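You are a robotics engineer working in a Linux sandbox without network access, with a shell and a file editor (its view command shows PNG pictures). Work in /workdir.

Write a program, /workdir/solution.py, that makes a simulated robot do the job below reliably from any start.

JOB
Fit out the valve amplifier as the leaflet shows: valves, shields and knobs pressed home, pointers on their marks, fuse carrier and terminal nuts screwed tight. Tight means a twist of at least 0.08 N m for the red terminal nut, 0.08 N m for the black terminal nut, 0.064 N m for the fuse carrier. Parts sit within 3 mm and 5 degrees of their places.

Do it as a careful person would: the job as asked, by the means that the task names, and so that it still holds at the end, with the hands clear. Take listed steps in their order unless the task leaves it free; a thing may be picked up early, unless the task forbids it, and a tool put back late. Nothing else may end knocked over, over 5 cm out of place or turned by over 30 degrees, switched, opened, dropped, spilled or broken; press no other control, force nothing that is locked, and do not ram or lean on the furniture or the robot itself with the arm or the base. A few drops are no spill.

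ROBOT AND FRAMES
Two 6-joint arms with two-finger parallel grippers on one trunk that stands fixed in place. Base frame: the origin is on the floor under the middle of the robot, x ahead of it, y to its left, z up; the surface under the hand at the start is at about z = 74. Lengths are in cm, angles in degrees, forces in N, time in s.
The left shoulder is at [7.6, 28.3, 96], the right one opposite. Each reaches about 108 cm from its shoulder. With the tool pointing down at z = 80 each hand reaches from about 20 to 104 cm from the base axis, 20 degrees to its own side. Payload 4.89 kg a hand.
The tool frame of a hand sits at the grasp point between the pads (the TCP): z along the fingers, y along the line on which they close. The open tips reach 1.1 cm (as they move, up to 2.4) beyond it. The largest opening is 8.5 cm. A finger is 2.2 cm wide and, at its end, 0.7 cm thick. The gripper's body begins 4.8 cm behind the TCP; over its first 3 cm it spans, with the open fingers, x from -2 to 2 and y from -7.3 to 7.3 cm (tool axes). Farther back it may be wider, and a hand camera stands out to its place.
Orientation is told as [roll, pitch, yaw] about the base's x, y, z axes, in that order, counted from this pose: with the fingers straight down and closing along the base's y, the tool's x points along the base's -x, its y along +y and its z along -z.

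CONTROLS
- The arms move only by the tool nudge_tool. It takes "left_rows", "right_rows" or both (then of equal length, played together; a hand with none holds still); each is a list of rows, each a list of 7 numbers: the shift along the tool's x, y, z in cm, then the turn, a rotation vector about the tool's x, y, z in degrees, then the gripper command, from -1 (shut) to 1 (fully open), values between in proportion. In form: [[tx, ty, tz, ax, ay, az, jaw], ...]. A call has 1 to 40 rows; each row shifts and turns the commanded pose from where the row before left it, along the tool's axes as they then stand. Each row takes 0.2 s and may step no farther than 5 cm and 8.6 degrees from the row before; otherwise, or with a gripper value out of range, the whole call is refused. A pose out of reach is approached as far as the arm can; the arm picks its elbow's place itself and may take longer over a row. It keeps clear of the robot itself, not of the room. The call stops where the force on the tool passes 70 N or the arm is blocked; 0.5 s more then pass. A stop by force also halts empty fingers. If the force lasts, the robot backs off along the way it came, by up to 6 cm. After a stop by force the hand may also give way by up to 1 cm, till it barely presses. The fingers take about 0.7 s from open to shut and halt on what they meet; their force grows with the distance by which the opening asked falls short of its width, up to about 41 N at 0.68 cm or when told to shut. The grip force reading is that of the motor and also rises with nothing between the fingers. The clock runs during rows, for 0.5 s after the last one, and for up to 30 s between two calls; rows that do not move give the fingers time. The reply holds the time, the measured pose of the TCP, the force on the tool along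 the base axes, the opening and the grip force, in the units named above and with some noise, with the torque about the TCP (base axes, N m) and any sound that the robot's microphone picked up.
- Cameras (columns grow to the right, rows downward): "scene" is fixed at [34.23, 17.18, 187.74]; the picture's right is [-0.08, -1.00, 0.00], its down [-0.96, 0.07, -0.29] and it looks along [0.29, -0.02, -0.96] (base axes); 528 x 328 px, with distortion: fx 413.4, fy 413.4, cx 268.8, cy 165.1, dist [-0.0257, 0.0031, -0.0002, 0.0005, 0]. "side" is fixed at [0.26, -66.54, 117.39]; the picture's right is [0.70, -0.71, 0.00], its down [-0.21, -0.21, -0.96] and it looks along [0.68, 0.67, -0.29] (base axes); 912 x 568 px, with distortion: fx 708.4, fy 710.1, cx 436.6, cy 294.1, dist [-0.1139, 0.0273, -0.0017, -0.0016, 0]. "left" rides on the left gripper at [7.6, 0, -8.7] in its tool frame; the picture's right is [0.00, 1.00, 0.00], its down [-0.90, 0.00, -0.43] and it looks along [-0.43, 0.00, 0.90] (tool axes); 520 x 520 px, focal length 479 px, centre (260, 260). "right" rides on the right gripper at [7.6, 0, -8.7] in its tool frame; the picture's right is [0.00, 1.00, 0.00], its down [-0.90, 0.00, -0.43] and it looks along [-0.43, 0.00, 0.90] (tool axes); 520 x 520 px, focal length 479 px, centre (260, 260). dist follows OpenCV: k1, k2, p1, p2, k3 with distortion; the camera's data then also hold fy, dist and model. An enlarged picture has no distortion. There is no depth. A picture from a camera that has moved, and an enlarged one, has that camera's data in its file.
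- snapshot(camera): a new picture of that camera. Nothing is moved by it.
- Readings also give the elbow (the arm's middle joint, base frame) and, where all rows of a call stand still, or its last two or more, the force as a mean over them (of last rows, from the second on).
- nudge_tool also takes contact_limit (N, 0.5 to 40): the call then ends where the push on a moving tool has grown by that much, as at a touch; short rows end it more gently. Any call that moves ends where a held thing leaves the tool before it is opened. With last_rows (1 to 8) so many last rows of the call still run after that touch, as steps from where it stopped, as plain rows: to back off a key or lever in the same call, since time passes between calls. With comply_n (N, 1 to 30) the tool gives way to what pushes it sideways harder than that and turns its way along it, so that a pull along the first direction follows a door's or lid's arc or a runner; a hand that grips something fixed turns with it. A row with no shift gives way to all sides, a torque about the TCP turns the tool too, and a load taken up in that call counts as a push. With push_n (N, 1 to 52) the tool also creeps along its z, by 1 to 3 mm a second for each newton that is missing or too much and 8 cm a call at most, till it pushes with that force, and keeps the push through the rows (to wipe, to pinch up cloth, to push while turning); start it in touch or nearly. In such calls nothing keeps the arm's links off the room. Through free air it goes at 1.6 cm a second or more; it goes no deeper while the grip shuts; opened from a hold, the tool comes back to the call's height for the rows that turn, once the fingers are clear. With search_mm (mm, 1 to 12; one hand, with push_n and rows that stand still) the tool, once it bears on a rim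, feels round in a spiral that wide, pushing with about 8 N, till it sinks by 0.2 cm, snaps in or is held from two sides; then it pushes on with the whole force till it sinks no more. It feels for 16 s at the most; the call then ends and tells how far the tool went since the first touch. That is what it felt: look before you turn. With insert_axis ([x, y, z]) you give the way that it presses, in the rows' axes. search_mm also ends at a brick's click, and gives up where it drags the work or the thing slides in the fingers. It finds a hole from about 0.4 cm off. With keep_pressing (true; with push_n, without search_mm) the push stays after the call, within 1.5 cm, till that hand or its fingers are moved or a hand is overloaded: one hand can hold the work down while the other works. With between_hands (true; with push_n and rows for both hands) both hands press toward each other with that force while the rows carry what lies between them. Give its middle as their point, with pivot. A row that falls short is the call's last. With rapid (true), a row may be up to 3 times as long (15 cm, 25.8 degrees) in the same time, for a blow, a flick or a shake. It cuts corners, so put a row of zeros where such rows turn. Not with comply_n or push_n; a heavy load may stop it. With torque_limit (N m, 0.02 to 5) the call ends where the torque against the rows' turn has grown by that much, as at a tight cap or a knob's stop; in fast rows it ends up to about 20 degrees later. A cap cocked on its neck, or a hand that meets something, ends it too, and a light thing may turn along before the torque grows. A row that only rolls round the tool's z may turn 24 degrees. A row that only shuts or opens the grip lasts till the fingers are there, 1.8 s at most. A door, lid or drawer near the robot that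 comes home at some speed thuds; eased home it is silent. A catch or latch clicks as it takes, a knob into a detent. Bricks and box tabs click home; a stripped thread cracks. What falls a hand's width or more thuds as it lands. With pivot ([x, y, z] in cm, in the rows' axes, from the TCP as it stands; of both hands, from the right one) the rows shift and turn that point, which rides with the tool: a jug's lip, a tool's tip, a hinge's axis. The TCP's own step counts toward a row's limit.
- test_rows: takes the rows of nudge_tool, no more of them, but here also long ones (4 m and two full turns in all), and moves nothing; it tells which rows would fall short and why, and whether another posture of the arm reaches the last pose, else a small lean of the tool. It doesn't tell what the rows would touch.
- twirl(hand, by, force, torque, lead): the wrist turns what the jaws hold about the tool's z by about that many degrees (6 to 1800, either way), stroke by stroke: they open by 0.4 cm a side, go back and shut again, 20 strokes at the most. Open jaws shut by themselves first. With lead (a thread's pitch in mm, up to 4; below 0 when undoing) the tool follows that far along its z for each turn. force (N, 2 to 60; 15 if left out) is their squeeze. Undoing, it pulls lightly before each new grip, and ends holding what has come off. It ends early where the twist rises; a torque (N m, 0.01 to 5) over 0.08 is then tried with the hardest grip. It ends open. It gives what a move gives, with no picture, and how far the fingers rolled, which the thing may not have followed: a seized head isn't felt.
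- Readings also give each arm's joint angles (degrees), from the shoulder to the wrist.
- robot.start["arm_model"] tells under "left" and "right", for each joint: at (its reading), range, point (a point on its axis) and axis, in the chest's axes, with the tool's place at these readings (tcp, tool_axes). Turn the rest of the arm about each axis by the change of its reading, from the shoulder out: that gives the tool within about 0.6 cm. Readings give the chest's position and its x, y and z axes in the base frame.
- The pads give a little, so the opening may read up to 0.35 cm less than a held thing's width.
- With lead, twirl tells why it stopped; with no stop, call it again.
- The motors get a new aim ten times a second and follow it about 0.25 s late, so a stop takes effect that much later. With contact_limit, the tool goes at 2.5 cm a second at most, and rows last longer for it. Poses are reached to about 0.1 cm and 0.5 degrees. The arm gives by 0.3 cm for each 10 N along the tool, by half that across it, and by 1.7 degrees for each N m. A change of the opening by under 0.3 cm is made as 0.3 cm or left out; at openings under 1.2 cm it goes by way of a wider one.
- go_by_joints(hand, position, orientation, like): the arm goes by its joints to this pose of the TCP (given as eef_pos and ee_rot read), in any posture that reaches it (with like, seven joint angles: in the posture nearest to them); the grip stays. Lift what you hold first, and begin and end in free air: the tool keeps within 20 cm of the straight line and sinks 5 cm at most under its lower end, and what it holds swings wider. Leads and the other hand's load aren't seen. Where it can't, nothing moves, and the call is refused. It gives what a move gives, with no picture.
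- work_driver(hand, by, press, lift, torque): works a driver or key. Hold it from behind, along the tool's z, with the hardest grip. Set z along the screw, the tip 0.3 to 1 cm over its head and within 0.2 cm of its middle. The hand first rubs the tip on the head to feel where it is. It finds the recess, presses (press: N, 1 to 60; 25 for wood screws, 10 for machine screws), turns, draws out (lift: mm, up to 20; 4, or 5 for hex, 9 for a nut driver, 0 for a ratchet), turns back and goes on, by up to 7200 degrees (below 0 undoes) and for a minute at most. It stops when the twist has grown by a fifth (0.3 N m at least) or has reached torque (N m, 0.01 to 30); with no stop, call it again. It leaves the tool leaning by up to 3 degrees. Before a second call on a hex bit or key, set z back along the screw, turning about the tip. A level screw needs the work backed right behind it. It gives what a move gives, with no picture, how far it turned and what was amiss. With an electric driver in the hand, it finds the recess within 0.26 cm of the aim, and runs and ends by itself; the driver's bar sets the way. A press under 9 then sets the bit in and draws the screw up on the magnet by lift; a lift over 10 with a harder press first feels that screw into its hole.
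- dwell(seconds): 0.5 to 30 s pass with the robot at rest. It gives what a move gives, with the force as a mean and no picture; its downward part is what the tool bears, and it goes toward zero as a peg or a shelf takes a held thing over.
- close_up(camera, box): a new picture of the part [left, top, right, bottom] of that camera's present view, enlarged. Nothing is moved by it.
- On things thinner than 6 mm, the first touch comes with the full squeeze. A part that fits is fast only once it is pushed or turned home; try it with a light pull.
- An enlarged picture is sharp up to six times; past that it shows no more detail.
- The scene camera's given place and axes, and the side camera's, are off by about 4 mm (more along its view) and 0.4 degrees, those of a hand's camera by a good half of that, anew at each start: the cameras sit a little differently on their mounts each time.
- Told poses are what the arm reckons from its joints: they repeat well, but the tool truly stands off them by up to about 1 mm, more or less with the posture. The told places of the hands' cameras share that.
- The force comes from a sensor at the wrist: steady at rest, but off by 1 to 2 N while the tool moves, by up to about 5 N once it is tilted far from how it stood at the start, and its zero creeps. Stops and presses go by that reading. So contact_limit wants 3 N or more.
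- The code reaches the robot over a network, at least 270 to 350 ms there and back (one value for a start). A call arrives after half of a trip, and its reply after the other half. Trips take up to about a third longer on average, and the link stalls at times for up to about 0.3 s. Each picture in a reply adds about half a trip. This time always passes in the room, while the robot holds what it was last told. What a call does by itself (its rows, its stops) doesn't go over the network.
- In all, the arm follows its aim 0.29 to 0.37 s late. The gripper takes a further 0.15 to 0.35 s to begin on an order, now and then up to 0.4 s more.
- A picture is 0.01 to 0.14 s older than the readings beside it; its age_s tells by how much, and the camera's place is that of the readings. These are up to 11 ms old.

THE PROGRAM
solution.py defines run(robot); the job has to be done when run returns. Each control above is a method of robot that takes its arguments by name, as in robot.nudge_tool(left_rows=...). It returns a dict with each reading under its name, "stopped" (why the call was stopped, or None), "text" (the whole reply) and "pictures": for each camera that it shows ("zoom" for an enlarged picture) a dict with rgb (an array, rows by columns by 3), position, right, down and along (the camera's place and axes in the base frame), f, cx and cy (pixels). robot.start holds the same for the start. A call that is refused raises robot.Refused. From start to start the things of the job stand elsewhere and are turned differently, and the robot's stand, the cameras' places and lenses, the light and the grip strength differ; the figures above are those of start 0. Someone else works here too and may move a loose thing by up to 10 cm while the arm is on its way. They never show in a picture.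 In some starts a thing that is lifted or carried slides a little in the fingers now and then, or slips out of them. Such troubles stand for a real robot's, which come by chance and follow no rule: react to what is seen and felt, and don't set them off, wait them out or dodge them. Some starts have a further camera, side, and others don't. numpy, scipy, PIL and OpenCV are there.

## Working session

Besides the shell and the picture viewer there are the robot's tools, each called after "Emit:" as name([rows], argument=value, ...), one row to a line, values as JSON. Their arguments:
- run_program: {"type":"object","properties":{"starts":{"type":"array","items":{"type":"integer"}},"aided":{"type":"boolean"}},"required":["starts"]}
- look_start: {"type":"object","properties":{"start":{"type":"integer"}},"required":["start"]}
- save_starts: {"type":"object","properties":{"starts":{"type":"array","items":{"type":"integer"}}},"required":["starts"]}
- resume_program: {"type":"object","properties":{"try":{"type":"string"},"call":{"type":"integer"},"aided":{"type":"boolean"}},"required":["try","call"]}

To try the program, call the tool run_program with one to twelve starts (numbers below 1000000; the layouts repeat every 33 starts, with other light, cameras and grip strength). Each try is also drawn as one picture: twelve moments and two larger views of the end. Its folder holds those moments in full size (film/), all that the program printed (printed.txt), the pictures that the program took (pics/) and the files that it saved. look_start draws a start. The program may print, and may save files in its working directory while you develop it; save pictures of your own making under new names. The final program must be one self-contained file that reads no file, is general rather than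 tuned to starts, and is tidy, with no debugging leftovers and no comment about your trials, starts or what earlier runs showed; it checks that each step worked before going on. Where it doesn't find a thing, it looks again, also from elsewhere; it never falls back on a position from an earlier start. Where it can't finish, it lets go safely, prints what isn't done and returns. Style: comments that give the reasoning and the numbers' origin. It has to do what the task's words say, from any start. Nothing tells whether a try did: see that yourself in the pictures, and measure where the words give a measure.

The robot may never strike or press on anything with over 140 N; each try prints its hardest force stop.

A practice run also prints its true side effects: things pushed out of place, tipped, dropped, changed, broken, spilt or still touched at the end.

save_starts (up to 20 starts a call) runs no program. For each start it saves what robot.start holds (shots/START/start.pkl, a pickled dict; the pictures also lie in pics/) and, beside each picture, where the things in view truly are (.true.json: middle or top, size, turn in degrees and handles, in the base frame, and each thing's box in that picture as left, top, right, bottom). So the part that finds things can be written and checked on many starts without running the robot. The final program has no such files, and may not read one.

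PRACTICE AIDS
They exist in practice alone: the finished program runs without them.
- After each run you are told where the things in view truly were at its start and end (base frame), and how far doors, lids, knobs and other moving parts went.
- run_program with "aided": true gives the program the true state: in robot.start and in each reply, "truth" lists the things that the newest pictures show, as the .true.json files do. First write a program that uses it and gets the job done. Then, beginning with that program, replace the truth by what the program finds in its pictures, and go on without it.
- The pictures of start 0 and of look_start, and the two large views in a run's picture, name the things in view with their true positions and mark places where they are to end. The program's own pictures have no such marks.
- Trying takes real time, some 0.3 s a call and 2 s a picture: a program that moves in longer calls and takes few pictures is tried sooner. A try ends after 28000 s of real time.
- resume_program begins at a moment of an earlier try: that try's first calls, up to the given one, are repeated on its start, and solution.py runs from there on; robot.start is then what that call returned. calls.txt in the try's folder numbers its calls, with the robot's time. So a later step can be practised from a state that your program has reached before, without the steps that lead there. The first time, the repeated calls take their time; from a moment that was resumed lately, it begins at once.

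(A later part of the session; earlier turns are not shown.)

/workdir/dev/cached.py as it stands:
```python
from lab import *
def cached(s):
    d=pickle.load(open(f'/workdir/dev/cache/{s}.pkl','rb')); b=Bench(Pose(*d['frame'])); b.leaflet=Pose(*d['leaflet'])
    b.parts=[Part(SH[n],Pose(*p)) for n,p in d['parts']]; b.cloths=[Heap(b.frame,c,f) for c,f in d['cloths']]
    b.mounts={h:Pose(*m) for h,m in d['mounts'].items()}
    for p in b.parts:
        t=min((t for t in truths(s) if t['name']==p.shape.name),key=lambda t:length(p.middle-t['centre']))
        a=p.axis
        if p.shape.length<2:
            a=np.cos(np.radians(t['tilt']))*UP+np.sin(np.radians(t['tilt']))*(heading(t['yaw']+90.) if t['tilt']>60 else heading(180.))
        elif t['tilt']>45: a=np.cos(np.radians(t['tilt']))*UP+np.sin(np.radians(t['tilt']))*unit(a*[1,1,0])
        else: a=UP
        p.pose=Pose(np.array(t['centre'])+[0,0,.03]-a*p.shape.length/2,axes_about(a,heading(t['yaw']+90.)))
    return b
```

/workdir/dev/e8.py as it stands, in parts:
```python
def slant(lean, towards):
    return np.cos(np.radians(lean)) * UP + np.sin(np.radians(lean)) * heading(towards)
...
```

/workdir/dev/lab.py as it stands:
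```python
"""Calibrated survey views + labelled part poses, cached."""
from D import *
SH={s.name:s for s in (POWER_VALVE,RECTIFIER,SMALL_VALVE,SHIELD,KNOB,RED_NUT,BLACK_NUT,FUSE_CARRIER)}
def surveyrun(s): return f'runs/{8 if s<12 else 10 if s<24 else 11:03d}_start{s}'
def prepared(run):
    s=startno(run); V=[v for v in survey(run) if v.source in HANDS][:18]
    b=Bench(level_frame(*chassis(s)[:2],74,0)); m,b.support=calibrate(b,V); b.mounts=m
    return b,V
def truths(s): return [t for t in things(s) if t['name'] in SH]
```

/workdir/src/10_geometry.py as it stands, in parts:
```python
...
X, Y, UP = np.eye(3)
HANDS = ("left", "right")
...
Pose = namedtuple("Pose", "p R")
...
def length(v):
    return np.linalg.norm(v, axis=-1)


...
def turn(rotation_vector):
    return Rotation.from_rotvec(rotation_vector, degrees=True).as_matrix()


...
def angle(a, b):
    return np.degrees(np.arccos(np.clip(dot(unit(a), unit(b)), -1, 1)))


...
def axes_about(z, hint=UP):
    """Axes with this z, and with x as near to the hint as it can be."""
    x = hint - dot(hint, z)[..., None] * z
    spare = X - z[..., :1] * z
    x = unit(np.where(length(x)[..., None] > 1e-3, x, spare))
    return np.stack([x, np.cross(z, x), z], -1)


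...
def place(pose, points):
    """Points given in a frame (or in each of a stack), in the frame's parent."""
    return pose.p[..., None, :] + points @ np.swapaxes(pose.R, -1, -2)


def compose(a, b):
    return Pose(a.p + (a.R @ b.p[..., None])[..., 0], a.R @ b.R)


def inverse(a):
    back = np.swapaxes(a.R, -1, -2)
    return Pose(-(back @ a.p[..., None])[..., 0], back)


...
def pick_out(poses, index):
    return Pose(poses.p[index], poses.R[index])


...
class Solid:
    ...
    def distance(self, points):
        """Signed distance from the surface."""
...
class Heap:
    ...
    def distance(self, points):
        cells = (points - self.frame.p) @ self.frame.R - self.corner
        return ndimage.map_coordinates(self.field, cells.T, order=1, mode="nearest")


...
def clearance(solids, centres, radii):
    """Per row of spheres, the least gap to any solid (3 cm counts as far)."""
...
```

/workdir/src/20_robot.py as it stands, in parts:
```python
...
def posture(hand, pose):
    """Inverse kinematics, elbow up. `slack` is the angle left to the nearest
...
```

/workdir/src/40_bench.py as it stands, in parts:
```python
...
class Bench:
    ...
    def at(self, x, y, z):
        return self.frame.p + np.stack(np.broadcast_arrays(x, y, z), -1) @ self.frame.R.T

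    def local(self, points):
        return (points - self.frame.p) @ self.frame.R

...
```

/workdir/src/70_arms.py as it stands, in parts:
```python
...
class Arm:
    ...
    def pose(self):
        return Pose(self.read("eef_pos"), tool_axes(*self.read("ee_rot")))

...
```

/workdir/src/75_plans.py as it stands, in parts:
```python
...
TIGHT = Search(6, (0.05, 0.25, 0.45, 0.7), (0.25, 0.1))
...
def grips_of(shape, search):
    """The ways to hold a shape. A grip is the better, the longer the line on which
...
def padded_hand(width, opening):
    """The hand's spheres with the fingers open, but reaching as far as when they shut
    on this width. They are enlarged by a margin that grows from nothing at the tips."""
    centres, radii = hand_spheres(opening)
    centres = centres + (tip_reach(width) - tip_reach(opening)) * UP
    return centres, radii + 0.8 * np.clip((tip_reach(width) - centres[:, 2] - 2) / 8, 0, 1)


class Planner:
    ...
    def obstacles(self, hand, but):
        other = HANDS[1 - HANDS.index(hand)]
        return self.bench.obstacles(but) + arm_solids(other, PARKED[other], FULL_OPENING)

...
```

```bash
cd /workdir; sed -n 1,200p src/75_plans.py
```

```text
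# ----------------------------------------------------------------------------
# Choosing how to take a part from one place to another
# ----------------------------------------------------------------------------

# A part is always held across its diameter, so its axis lies in the pads' plane. The
# slant is the angle from the tool's z to the part's foot, towards the camera. With a
# slant of 45 degrees a lying part is picked up and stood upright with the hand
# leaning equally far, and the camera sees its foot.
Grips = namedtuple("Grips", "held width slant cost")
Plan = namedtuple("Plan", "cost hand pick put opening width slant seat", defaults=[None])

# How finely grips are tried: the step of the roll about the part's axis, the depths of
# the part's axis behind the fingertips, and the room left between pad and part as the
# hand comes down. In a tight spot a pad may graze the part, which then rolls aside.
Search = namedtuple("Search", "roll_step depths rooms")
ROOMY = Search(15, (0.05, 0.3, 0.6, 1.0, 1.4, 1.9), (0.55, 0.3))
TIGHT = Search(6, (0.05, 0.25, 0.45, 0.7), (0.25, 0.1))
# The hand comes down on a part, and leaves it, from this far straight above.
APPROACH = 5.0


@lru_cache
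def grips_of(shape, search):
    """The ways to hold a shape. A grip is the better, the longer the line on which
    the pads touch it, even if they are 1.5 mm off their aim."""
    s = np.arange(0.025, shape.length, 0.05)
    radii = np.array([shape.radius_at(a) for a in s])
    # Pins, domes and a nut's collar are no places to hold; a fuse's stem is, at a pinch.
    holdable = (radii > 0.85 * max(a.r0 for a in shape.sections if a.material != "glass" or shape is SMALL_VALVE))
    holdable |= shape is FUSE_CARRIER and search is TIGHT
    heights = np.arange(shape.length - 0.15, 0, -0.6 if shape.length > 5 else -0.3)
    found = []
    for slant, height, depth in itertools.product(range(-135, 181, 15), heights, search.depths):
        R = turn((180 + slant) * Y)
        across, inward = np.abs((s - height) * R[0, 2]), depth - (s - height) * R[2, 2]
        # How far inside the pad's outline each point of the axis lies.
        inside = np.minimum.reduce([PAD_HALF_WIDTH - across, inward, PAD_LENGTH - inward])
        radius = radii[inside > -0.1].max()
        touched = (inside > 0.15) & (radii > radius - 0.06) & holdable
        held = Pose((tip_reach(2 * radius) - depth) * UP - height * R[:, 2], R)
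        if touched.sum() > 5 and clearance(Part(shape, held).solids(), *hand_spheres(2 * radius + 0.5)) > 0.2:
            # A grip also suffers from being far off the middle, and from being at the pads' very edge.
            cost = (1.2 * max(1 - 0.05 * touched.sum() / min(2.6, 0.75 * shape.length), 0)
                    + 0.2 * max(abs(s[touched].mean() - shape.length / 2) - 1.5, 0)
                    + 1.5 * max(min(0.8, 0.6 * radius) - inside[touched].max(), 0))
            found.append((held, round(2 * radius, 2), slant, cost))
    held, *rest = zip(*found)
    return Grips(stack(held), *map(np.array, rest))


@lru_cache
def padded_hand(width, opening):
    """The hand's spheres with the fingers open, but reaching as far as when they shut
    on this width. They are enlarged by a margin that grows from nothing at the tips."""
    centres, radii = hand_spheres(opening)
    centres = centres + (tip_reach(width) - tip_reach(opening)) * UP
    return centres, radii + 0.8 * np.clip((tip_reach(width) - centres[:, 2] - 2) / 8, 0, 1)


class Planner:
    def __init__(self, bench):
        self.bench = bench
        self.failed = []  # picks that did not work, as poses of the tool

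    def obstacles(self, hand, but):
        other = HANDS[1 - HANDS.index(hand)]
        return self.bench.obstacles(but) + arm_solids(other, PARKED[other], FULL_OPENING)

    def rate(self, hand, tools, widths, room, obstacles):
        """The cost of each of these poses of the tool; infinite where it can't be."""
        slack = posture(hand, tools).slack
        lean = angle(tools.R[..., 2], -UP)
        costs = 0.6 * (lean / 60) ** 2 + np.clip(6 - slack, 0, 6) / 12
        costs[(slack < -1) | (lean > 80)] = np.inf
        for width in np.unique(widths):
            centres, radii = padded_hand(width, width + 2 * room)
            # The fingertips rule out most poses, so they are tried first.
            these, tips = (widths == width) & np.isfinite(costs), centres[:, 2] > tip_reach(width) - 1
            costs[these] += np.where(clearance(obstacles, place(pick_out(tools, these), centres[tips]), radii[tips]) > room / 6, 0, np.inf)
            these &= np.isfinite(costs)
            poses = pick_out(tools, these)
            arm_centres, arm_radii = arm_spheres(hand, poses)
            spheres = np.concatenate([place(poses, centres), arm_centres], -2), np.append(radii, arm_radii + 1)
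            gap = clearance(obstacles, *spheres)
            # A cloth gives way, but it is better left alone.
            into_cloth = np.maximum(0.5 - clearance(self.bench.cloths, *spheres), 0)
            costs[these] += np.where((gap > room / 6) & (into_cloth < 2.5),
                                     2 * np.maximum(0.45 - gap, 0) + 1.2 * into_cloth, np.inf)
        return costs

    def open_above(self, hand, tool, width, room, obstacles):
        """Whether the open hand can come down to this pose."""
        above = raised(hand, tool, tool.p[2] + APPROACH)
        poses = line(tool, above)(np.linspace(0, 1, 6))
        centres, radii = padded_hand(width, width + 2 * room)
        return (length((above.p - tool.p)[:2]) < 1.6
                and clearance(obstacles, place(poses, centres), radii).min() > 0)

    def transfer(self, part, goals, search=ROOMY, slants=range(-180, 181), keyed=False, but=()):
        """The best plan that brings the part to one of the goals, which are pairs of a
        pose and a cost, or None. Unless it is keyed, it may roll about its axis."""
        grips = grips_of(part.shape, search)
        chosen = np.isin(grips.slant, slants)
        held, widths = pick_out(grips.held, chosen), grips.width[chosen]
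        hold = inverse(Pose(held.p[:, None], held.R[:, None]))
        rolled = axes_about(part.axis) @ turn(np.arange(0, 360, search.roll_step)[:, None] * UP)
        picks = compose(Pose(part.pose.p, rolled), hold)
        own = np.repeat(grips.cost[chosen, None], len(rolled), 1)
        for tool in self.failed:
            own += 2 * ((length(picks.p - tool.p) < 1.5) & (dot(picks.R[..., 2], tool.R[:, 2]) > 0.98)
                        & (np.abs(dot(picks.R[..., 1], tool.R[:, 1])) > 0.9))
        if keyed:
            # The pointer stands out from a knob's side, so it should not lie under a pad.
            own += 1.5 * (np.abs(dot(picks.R[..., 1], part.pose.R[:, 0])) > 0.75)
        widths = np.broadcast_to(widths[:, None], own.shape)
        best = Plan(np.inf, *[None] * 6)
        for room, hand in itertools.product(search.rooms, HANDS):
            extra = ROOMY.rooms[0] - room
            obstacles = self.obstacles(hand, [part, *but])
            taking = own + extra + self.rate(hand, picks, widths, room, obstacles)
            rows = np.nonzero(taking.min(1) < best.cost)[0]
            for goal, goal_cost in goals if len(rows) else ():
                puts = compose(Pose(goal.p, goal.R @ part.pose.R.T @ rolled), pick_out(hold, rows))
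                putting = goal_cost + self.rate(hand, puts, widths[rows], room, obstacles)
                costs = taking[rows][:, :, None] + putting[:, None]
                if keyed:
                    costs[:, ~np.eye(len(rolled), dtype=bool)] = np.inf
                costs = costs.reshape(len(rows), -1)
                for k in np.argsort(costs.min(1))[:12]:
                    if costs[k].min() >= best.cost:
                        break
                    i, j = divmod(costs[k].argmin(), len(rolled))
                    pick, put, width = pick_out(picks, (rows[k], i)), pick_out(puts, (k, j)), widths[rows[k], 0]
                    if (self.open_above(hand, pick, width, room, obstacles + part.solids())
                            and self.open_above(hand, put, width, room, obstacles + Part(part.shape, goal).solids())):
                        best = Plan(costs[k].min(), hand, pick, put, width + 2 * room, width,
                                    grips.slant[chosen][rows[k]])
        return best if best.hand else None

    def onto_seat(self, part, step, seat):
        """A plan that takes the part straight to its seat, or None."""
        home = self.bench.home(step, seat)
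        if part.shape is FUSE_CARRIER:
            home = shifted(home, THREAD_LENGTH * UP)
        stubby = part.shape.length < 2
        plan = self.transfer(part, [(home, 0)], ROOMY, [0] if stubby else range(61), part.shape is KNOB)
        if plan is None and stubby and step.torque:
            # A post may lie just beyond an upright hand's reach. A nut starts well
            # enough on it with a lean of a few degrees.
            goals = [(Pose(home.p, turn(lean * np.cross(UP, unit((SHOULDER * [1, SIDE[hand], 1] - home.p) * [1, 1, 0]))) @ home.R), lean / 4)
                     for hand in HANDS for lean in (1.5, 3, 4.5, 6)]
            plan = self.transfer(part, goals, ROOMY, [0])
        return plan and plan._replace(seat=seat)

    def free_place(self, part, but=()):
        """A level place in front of the board that both hands reach with ease, clear of other things."""
        span = part.shape.length / 2 + 2
        xy = grid(np.arange(TABLE[0][0] + span + 3, BOARD[0][0] - span, 1.5), np.arange(-36, 37, 3))
        points = self.bench.at(*xy.T, 0)
        others = [solid for other in self.bench.parts if other is not part for solid in other.solids()]
        crowding = 3 - clearance(others + self.bench.cloths, points[:, None] + UP, span + 3)
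        costs = crowding + length(points[:, :2] - (50, 0)) / 20 + length(points - part.middle) / 40
        return points[costs.argmin()]

    def resting_goals(self, part):
        """Poses in which the part can rest at a free place. A stubby one should stand."""
        shape, spot = part.shape, self.free_place(part)
        stubby = shape.length < 2
        goals = [(Pose(spot, np.eye(3)), 0)] if stubby else []
        for axis in heading(middles(8) * 360):
            goals.append((Pose(spot + shape.radius * UP - axis * shape.length / 2, axes_about(axis)), 5 * stubby))
        return goals

    def aside(self, part, but=()):
        """A plan that lays the part down where it can be taken in any way, or None."""
        goals = self.resting_goals(part)
        return self.transfer(part, goals, ROOMY, but=but) or self.transfer(part, goals, TIGHT, but=but)

    def in_the_way(self, part):
        """A loose neighbour that keeps the hand from this part and can be taken away."""
        near = [other for other in self.bench.loose() if other is not part]
        for other in sorted(near, key=lambda a: clearance(a.solids(), *part.spheres()) + length(a.middle - part.middle) / 10)[:3]:
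            if self.aside(part, but=[other]) and self.aside(other):
                return other
        return None
```

```bash
cd /workdir; cat > dev/r4.py <<'E'
from cached import *
for s,x,y in((6,20,20),(9,-2,23)):
    b=cached(s); c=b.at(x,y,1.5); part=min(b.parts,key=lambda p:length(p.middle-c)); P=Planner(b)
    print(s,part.middle,part.axis,b.local(part.pose.p),b.local(part.top),'leaflet',b.local(b.leaflet.p))
    g=grips_of(part.shape,TIGHT); hold=inverse(Pose(g.held.p[:,None],g.held.R[:,None]))
    rolled=axes_about(part.axis)@turn(np.arange(0,360,6)[:,None]*UP); picks=compose(Pose(part.pose.p,rolled),hold)
    W=np.broadcast_to(g.width[:,None],picks.p.shape[:2])
    for h in HANDS:
        ob=P.obstacles(h,[part]); ok=(posture(h,picks).slack>-1)&(angle(picks.R[...,2],-UP)<80)
        best=[]
        for w in np.unique(g.width):
            m=ok&(W==w); C,Rr=padded_hand(w,w+.2); gap=clearance(ob,place(pick_out(picks,m),C),Rr)
            if len(gap):
                k=gap.argmax(); i,j=np.argwhere(m)[k]; pts=place(pick_out(picks,(i,j)),C); d=np.array([o.distance(pts)-Rr for o in ob]); o,q=np.unravel_index(d.argmin(),d.shape)
                print('  ',h,w,m.sum(),'gap %.2f'%gap[k],'slant',g.slant[i],'roll',j*6,'lean %.0f'%angle(picks.R[i,j][:,2],-UP),'solid',o,'sphere',C[q])
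E
python dev/r4.py
```

```text
6 [102.8   18.1   75.63] [ 0.77  0.64 -0.03] [15.99 16.94  1.81] [23.48 23.1   1.47] leaflet [14.54 -4.38 -0.  ]
   left 2.9 3076 gap 0.34 slant -105 roll 336 lean 27 solid 0 sphere [-1.05 -2.25  2.39]
   left 3.26 2857 gap 0.02 slant 90 roll 144 lean 36 solid 0 sphere [-1.05  2.43  2.35]
9 [70.6  15.8  75.73] [-0.66 -0.75  0.  ] [-1.27 24.04  1.72] [-3.51 21.48  1.72] leaflet [15.04  0.11 -0.  ]
   left 0.53 1741 gap -0.20 slant 120 roll 144 lean 46 solid 4 sphere [ 0.   -0.71  2.1 ]
   left 1.77 9687 gap -0.02 slant -75 roll 0 lean 15 solid 7 sphere [ 0.9  -2.98 -2.45]
   right 0.53 582 gap -0.49 slant -90 roll 336 lean 24 solid 4 sphere [0.55 1.31 1.5 ]
   right 1.77 7472 gap -0.02 slant -75 roll 0 lean 15 solid 7 sphere [ 0.9  -2.98 -2.45]
```

```bash
cd /workdir; ls; ls src dev; wc -l src/*; cat src/10_geometry.py src/20_robot.py
```

```text
dev
pics
runs
shots
solution.py
src
start0
view
dev:
D.py
S.py
ba.py
ba2.pkl
ba2.py
ba3.py
ba4.py
build.py
c1.py
c2.py
cache
cached.py
cal005.pkl
col.pkl
e1.py
e2.py
e3.py
e4.py
e5.py
e6.py
e7.py
e7data.py
e8.py
ed.py
fake.py
io_.py
kin.py
lab.py
labels.pkl
lib0.py
lib1.py
log.py
m.py
mk7.py
mont.py
o1.py
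o10.py
o11.py
o12.py
o13.py
o2.py
o3.py
o4.py
o5.py
o6.py
o7.py
o8.py
o9.py
p1.py
p2.py
q1.py
q2.py
q3.py
q4.py
q5.py
r1.py
r2.py
r3.py
r4.py
summ.py
t1.py
t2.py
t3.py
t4.py
t5.py
t6.py
truth.py

src:
10_geometry.py
20_robot.py
30_shapes.py
40_bench.py
50_views.py
55_colours.py
60_finding.py
65_parts.py
70_arms.py
75_plans.py
  193 src/10_geometry.py
  133 src/20_robot.py
  155 src/30_shapes.py
  132 src/40_bench.py
  170 src/50_views.py
   54 src/55_colours.py
  175 src/60_finding.py
  250 src/65_parts.py
  224 src/70_arms.py
  185 src/75_plans.py
 1671 total
from collections import namedtuple
from dataclasses import dataclass, field, replace
from functools import lru_cache
import itertools

import cv2
import numpy as np
from scipy import ndimage
from scipy.spatial.transform import Rotation

# ----------------------------------------------------------------------------
# Geometry (cm and degrees throughout)
# ----------------------------------------------------------------------------

X, Y, UP = np.eye(3)
HANDS = ("left", "right")
SIDE = {"left": 1.0, "right": -1.0}

# A pose is a position p and a matrix R whose columns are the frame's axes.
# Most functions also take stacks of them.
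Pose = namedtuple("Pose", "p R")


class Trouble(Exception):
    """A step did not work; the message says what was seen or felt."""


def unit(v):
    v = np.asarray(v, float)
    return v / np.maximum(np.linalg.norm(v, axis=-1, keepdims=True), 1e-12)


def length(v):
    return np.linalg.norm(v, axis=-1)


def dot(a, b):
    return np.sum(a * b, axis=-1)


def turn(rotation_vector):
    return Rotation.from_rotvec(rotation_vector, degrees=True).as_matrix()


def turn_between(Ra, Rb):
    """The rotation vector from axes Ra to axes Rb, along the axes Ra."""
    return Rotation.from_matrix(np.swapaxes(Ra, -1, -2) @ Rb).as_rotvec(degrees=True)


def angle(a, b):
    return np.degrees(np.arccos(np.clip(dot(unit(a), unit(b)), -1, 1)))


def heading(degrees):
    a = np.radians(degrees)
    return np.stack([np.cos(a), np.sin(a), np.zeros_like(a)], -1)


def bearing(v):
    return np.degrees(np.arctan2(v[..., 1], v[..., 0]))


def wrap(degrees):
    return (degrees + 180) % 360 - 180


def axes_about(z, hint=UP):
    """Axes with this z, and with x as near to the hint as it can be."""
    x = hint - dot(hint, z)[..., None] * z
    spare = X - z[..., :1] * z
    x = unit(np.where(length(x)[..., None] > 1e-3, x, spare))
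    return np.stack([x, np.cross(z, x), z], -1)


def tool_axes(roll, pitch, yaw):
    """The tool's axes for an orientation as the robot tells it."""
    lean = Rotation.from_euler("xyz", [roll, pitch, yaw], degrees=True).as_matrix()
    return lean @ np.diag([-1.0, 1.0, -1.0])


def place(pose, points):
    """Points given in a frame (or in each of a stack), in the frame's parent."""
    return pose.p[..., None, :] + points @ np.swapaxes(pose.R, -1, -2)


def compose(a, b):
    return Pose(a.p + (a.R @ b.p[..., None])[..., 0], a.R @ b.R)


def inverse(a):
    back = np.swapaxes(a.R, -1, -2)
    return Pose(-(back @ a.p[..., None])[..., 0], back)


def shifted(pose, by):
    return Pose(pose.p + by, pose.R)


def pick_out(poses, index):
    return Pose(poses.p[index], poses.R[index])


def stack(poses):
    return Pose(np.array([a.p for a in poses]), np.array([a.R for a in poses]))


@dataclass
class Solid:
    """A box, or a cylinder about its z, with its half sizes."""
    pose: Pose
    half: np.ndarray
    round: bool = False
    material: str = None

    def distance(self, points):
        """Signed distance from the surface."""
        q = np.abs((points - self.pose.p) @ self.pose.R)
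        if self.round:
            q = [np.hypot(q[..., 0], q[..., 1]) - self.half[0], q[..., 2] - self.half[2]]
        else:
            q = [q[..., k] - self.half[k] for k in range(3)]
        outside = np.sqrt(sum(np.maximum(a, 0) ** 2 for a in q))
        return outside + np.minimum(np.maximum.reduce(q), 0)

    def corners(self):
        return place(self.pose, self.half * np.array(list(itertools.product((-1, 1), repeat=3))))

    def entry(self, eye, rays):
        """At what multiple of its length each ray from the eye meets this solid."""
        o = (eye - self.pose.p) @ self.pose.R
        d = rays @ self.pose.R
        d = np.where(np.abs(d) < 1e-9, 1e-9, d)
        a, b = (-self.half - o) / d, (self.half - o) / d
        enter, leave = np.minimum(a, b).max(-1), np.maximum(a, b).min(-1)
        if self.round:
            dd = d[..., 0] ** 2 + d[..., 1] ** 2
            middle = -(d[..., 0] * o[0] + d[..., 1] * o[1]) / dd
            square = middle ** 2 - (o[0] ** 2 + o[1] ** 2 - self.half[0] ** 2) / dd
            half_chord = np.sqrt(np.maximum(square, 0))
            enter = np.maximum(enter, middle - half_chord)
            leave = np.minimum(leave, middle + half_chord)
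        return np.where((enter < leave) & (leave > 0), enter, np.inf)


class Heap:
    """A soft thing, given by the 1 cm cubes that it fills."""

    def __init__(self, frame, corner, filled):
        self.frame, self.corner = frame, corner
        self.field = ndimage.distance_transform_edt(~filled) - ndimage.distance_transform_edt(filled)
        self.field -= 0.5 * np.sign(self.field)
        ends = box(frame, *np.column_stack([corner, corner + filled.shape]))
        self.pose, self.half = ends.pose, ends.half

    def distance(self, points):
        cells = (points - self.frame.p) @ self.frame.R - self.corner
        return ndimage.map_coordinates(self.field, cells.T, order=1, mode="nearest")


def box(frame, xs, ys, zs, material=None):
    low, high = np.array([xs, ys, zs], float).T
    return Solid(Pose(place(frame, (low + high)[None] / 2)[0], frame.R), (high - low) / 2,
                 material=material)


def cylinder(frame, x, y, radius, zs):
    solid = box(frame, (x - radius, x + radius), (y - radius, y + radius), zs)
    return replace(solid, round=True)


def clearance(solids, centres, radii):
    """Per row of spheres, the least gap to any solid (3 cm counts as far)."""
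    gap = np.full(centres.shape[:-1], 3.0)
    flat = centres.reshape(-1, 3)
    radii = np.broadcast_to(radii, gap.shape).ravel()
    gap = gap.ravel()
    for solid in solids:
        extent = np.abs(solid.pose.R) @ solid.half + 3.0
        near = np.nonzero(np.abs(flat[:, 2] - solid.pose.p[2]) < extent[2] + radii)[0]
        for k in (0, 1):
            near = near[np.abs(flat[near, k] - solid.pose.p[k]) < extent[k] + radii[near]]
        if len(near):
            gap[near] = np.minimum(gap[near], solid.distance(flat[near]) - radii[near])
    return gap.reshape(centres.shape[:-1]).min(-1)


def hidden(solids, eye, points):
    behind = np.zeros(points.shape[:-1], bool)
    for solid in solids:
        behind |= solid.entry(eye, points - eye) < 1
    return behind


# ----------------------------------------------------------------------------
# The robot's shape and kinematics
# ----------------------------------------------------------------------------

# Link lengths, read off robot.start["arm_model"] with all joints at zero. The
# right arm is the mirror image of the left.
SHOULDER = np.array([6.0, 42.0, 96.0])
UPPER_ARM, FOREARM, WRIST_SIDE, WRIST_LINK, WRIST_TO_TCP = 42.5, 39.2, 13.4, 10.0, 24.2
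# The joints' ranges less a few degrees. The elbow stays bent and the fifth joint
# away from 0 and 180, where the arm is singular.
JOINT_LOW = np.array([-165, -90, 9, -60, 22, -171])
JOINT_HIGH = np.array([165, 107, 158, 267, 158, 171])

FULL_OPENING = 8.5
# The hand camera in the tool frame; its axes are right, down and along.
CAMERA = Pose(np.array([7.6, 0, -8.7]),
              np.array([[0, -0.9025, -0.4307], [1, 0, 0], [0, -0.4307, 0.9025]]))
PAD_HALF_WIDTH, PAD_LENGTH, PAD_THICKNESS = 1.1, 3.75, 0.7

Posture = namedtuple("Posture", "joints slack elbow wrist_1 wrist_2 across link")


def posture(hand, pose):
    """Inverse kinematics, elbow up. `slack` is the angle left to the nearest
    joint limit: below zero the pose is out of reach."""
    mirror = np.array([1, SIDE[hand], 1])
    x, z = pose.R[..., 0] * mirror, pose.R[..., 2] * mirror
    wrist_2 = pose.p * mirror - WRIST_TO_TCP * z - SHOULDER
    rho = np.maximum(length(wrist_2[..., :2]), WRIST_SIDE + 1e-6)
    swing = bearing(wrist_2) + np.degrees(np.arcsin(WRIST_SIDE / rho))
    out, across = heading(swing), heading(swing + 90)
    link = unit(np.cross(z, across))
    wrist_1 = wrist_2 - WRIST_LINK * link
    r, h = dot(wrist_1, out), wrist_1[..., 2]
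    cosine = (r * r + h * h - UPPER_ARM ** 2 - FOREARM ** 2) / (2 * UPPER_ARM * FOREARM)
    bend = np.arccos(np.clip(cosine, -1, 1))
    lift = np.arctan2(r, h) - np.arctan2(FOREARM * np.sin(bend),
                                         UPPER_ARM + FOREARM * np.cos(bend))
    joints = np.degrees(np.stack([
        -np.radians(swing), lift, bend,
        lift + bend - np.arctan2(-link[..., 2], dot(link, out)),
        np.arccos(np.clip(-dot(z, across), -1, 1)),
        np.arctan2(dot(x, np.cross(z, link)), -dot(x, link))], -1))
    slack = np.minimum(joints - JOINT_LOW, JOINT_HIGH - joints).min(-1)
    elbow = UPPER_ARM * (np.sin(lift)[..., None] * out + np.cos(lift)[..., None] * UP)
    return Posture(joints, slack, *[(a + SHOULDER) * mirror for a in (elbow, wrist_1, wrist_2)],
                   across * mirror, link * mirror)


def tool_pose(hand, joints):
    """Forward kinematics, the inverse of `posture`."""
    mirror = np.array([1, SIDE[hand], 1])
    out, across = heading(-joints[..., 0]), heading(90 - joints[..., 0])
    _, lift, bend, q4, q5, q6 = np.radians(np.moveaxis(joints, -1, 0))[..., None]
    link = np.cos(lift + bend - q4) * out - np.sin(lift + bend - q4) * UP
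    z = np.sin(q5) * np.cross(across, link) - np.cos(q5) * across
    x = np.sin(q6) * np.cross(z, link) - np.cos(q6) * link
    p = SHOULDER - WRIST_SIDE * across + WRIST_LINK * link + WRIST_TO_TCP * z
    for reach, lean in ((UPPER_ARM, lift), (FOREARM, lift + bend)):
        p = p + reach * (np.sin(lean) * out + np.cos(lean) * UP)
    x, z = x * mirror, z * mirror
    return Pose(p * mirror, np.stack([x, np.cross(z, x), z], -1))


def arm_spheres(hand, pose):
    """Spheres round the elbow, forearm and wrist housings: centres and radii."""
    a = posture(hand, pose)
    forearm_end = a.wrist_1 + (WRIST_SIDE - 0.7) * a.across
    centres = [a.elbow + k * (forearm_end - a.elbow) for k in np.linspace(0, 1, 6)]
    centres += [a.wrist_1 + 5 * a.across, a.wrist_1, a.wrist_1 - 2 * a.link, a.wrist_2,
                a.wrist_2 - 2 * pose.R[..., 2]]
    return np.stack(centres, -2), np.array([7.5, 5.5, 5, 5, 5, 5.5, 5, 5, 5, 5, 5])


def tip_reach(opening):
    """How far the tips reach beyond the TCP: the fingers swing on 5.7 cm links,
    from 1.1 cm when open to 2.4 cm when nearly shut."""
    sideways = 3.72 - (FULL_OPENING - opening) / 2
    return np.sqrt(5.7 ** 2 - sideways ** 2) - 3.24


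def hand_spheres(opening):
    """Spheres that fill the hand, in the tool frame: centres and radii. The
    sizes are the data sheet's, and the rest is taken from a side view."""
    y, tip = opening / 2, tip_reach(opening)
    finger = [(x, y + t, tip, 0) for x in (-1.05, 1.05) for t in (0, PAD_THICKNESS)]
    finger += [(x, y + 0.35, tip - d, 0.35) for x in (-0.75, 0, 0.75) for d in (0.35, 1.1)]
    finger += [(x, y + 0.35, tip - d, 0.35) for x in (-0.75, 0.75) for d in (1.9, 2.7, 3.4)]
    finger += [(x, y + 0.95, tip - d, 0.38) for x in (-0.55, 0.55) for d in (0.95, 2, 3)]
    for x in (-0.9, 0.9):
        finger += [(x, y + 0.9, tip - 4.5, 0.85), (x, y + 2.0, tip - 4.9, 0.8),
                   (x, y / 2 + 4.0, tip - 6.9, 1.0), (x, y / 4 + 5.3, tip - 9.2, 1.1),
                   (x, y / 2 + 1.1, tip - 6.8, 0.9)]
    body = [(x, side, -6.0, 1.2) for x in (-0.8, 0.8) for side in (-1.2, 1.2)]
    body += [(0, side, -8.3, 2.3) for side in (-2, 2)]
    body += [(2.6 * np.cos(a), 2.6 * np.sin(a), -11.4, 1.3) for a in np.arange(8) * np.pi / 4]
    body += [(0, 0, z, 4.0) for z in (-14, -17, -20)]
    body += [(5.3, 0, -11.4, 1.1), (8.1, -0.4, -9.9, 1.75), (8.1, 0.4, -9.9, 1.75)]
    spheres = np.array(finger + [(x, -side, z, r) for x, side, z, r in finger] + body)
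    return spheres[:, :3], spheres[:, 3]


def finger_solids(tool, opening):
    """The fingers as boxes, to tell what they hide from the hand's camera."""
    y, tip = opening / 2, tip_reach(opening)
    solids = []
    for side in (-1, 1):
        for half, near, far, zs in ((1.15, 0.0, 0.75, (tip - 4.0, tip + 0.05)),
                                    (1.05, 0.6, 1.45, (tip - 4.0, tip - 0.5)),
                                    (2.0, -0.1, 3.5, (-9.0, tip - 3.9))):
            solids.append(box(tool, (-half, half), sorted((side * (y + near), side * (y + far))), zs))
    return solids




def rod(start, end, radius):
    frame = Pose(start, axes_about(unit(end - start)))
    return cylinder(frame, 0, 0, radius, (0, length(end - start)))


def arm_solids(hand, pose, opening):
    """One arm and its hand, as obstacles to the other arm and to its view."""
    a = posture(hand, pose)
    forearm_end = a.wrist_1 + WRIST_SIDE * a.across
    z = pose.R[:, 2]
    return [rod(SHOULDER * [1, SIDE[hand], 1], a.elbow, 9.0),
            rod(a.elbow - 7 * unit(forearm_end - a.elbow), forearm_end, 6.5),
            rod(forearm_end + 5 * a.across, a.wrist_1 - 5 * a.across, 5.5),
            rod(a.wrist_1 - 6 * a.link, a.wrist_2 + 5 * a.link, 5.0),
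            rod(a.wrist_2 - 6 * z, pose.p - 9.5 * z, 4.5),
            box(pose, (-2, 2), (-7, 7), (-9.5, -4.8)),
            box(pose, (2, 10), (-2.2, 2.2), (-12.5, -8))] + finger_solids(pose, opening)
```

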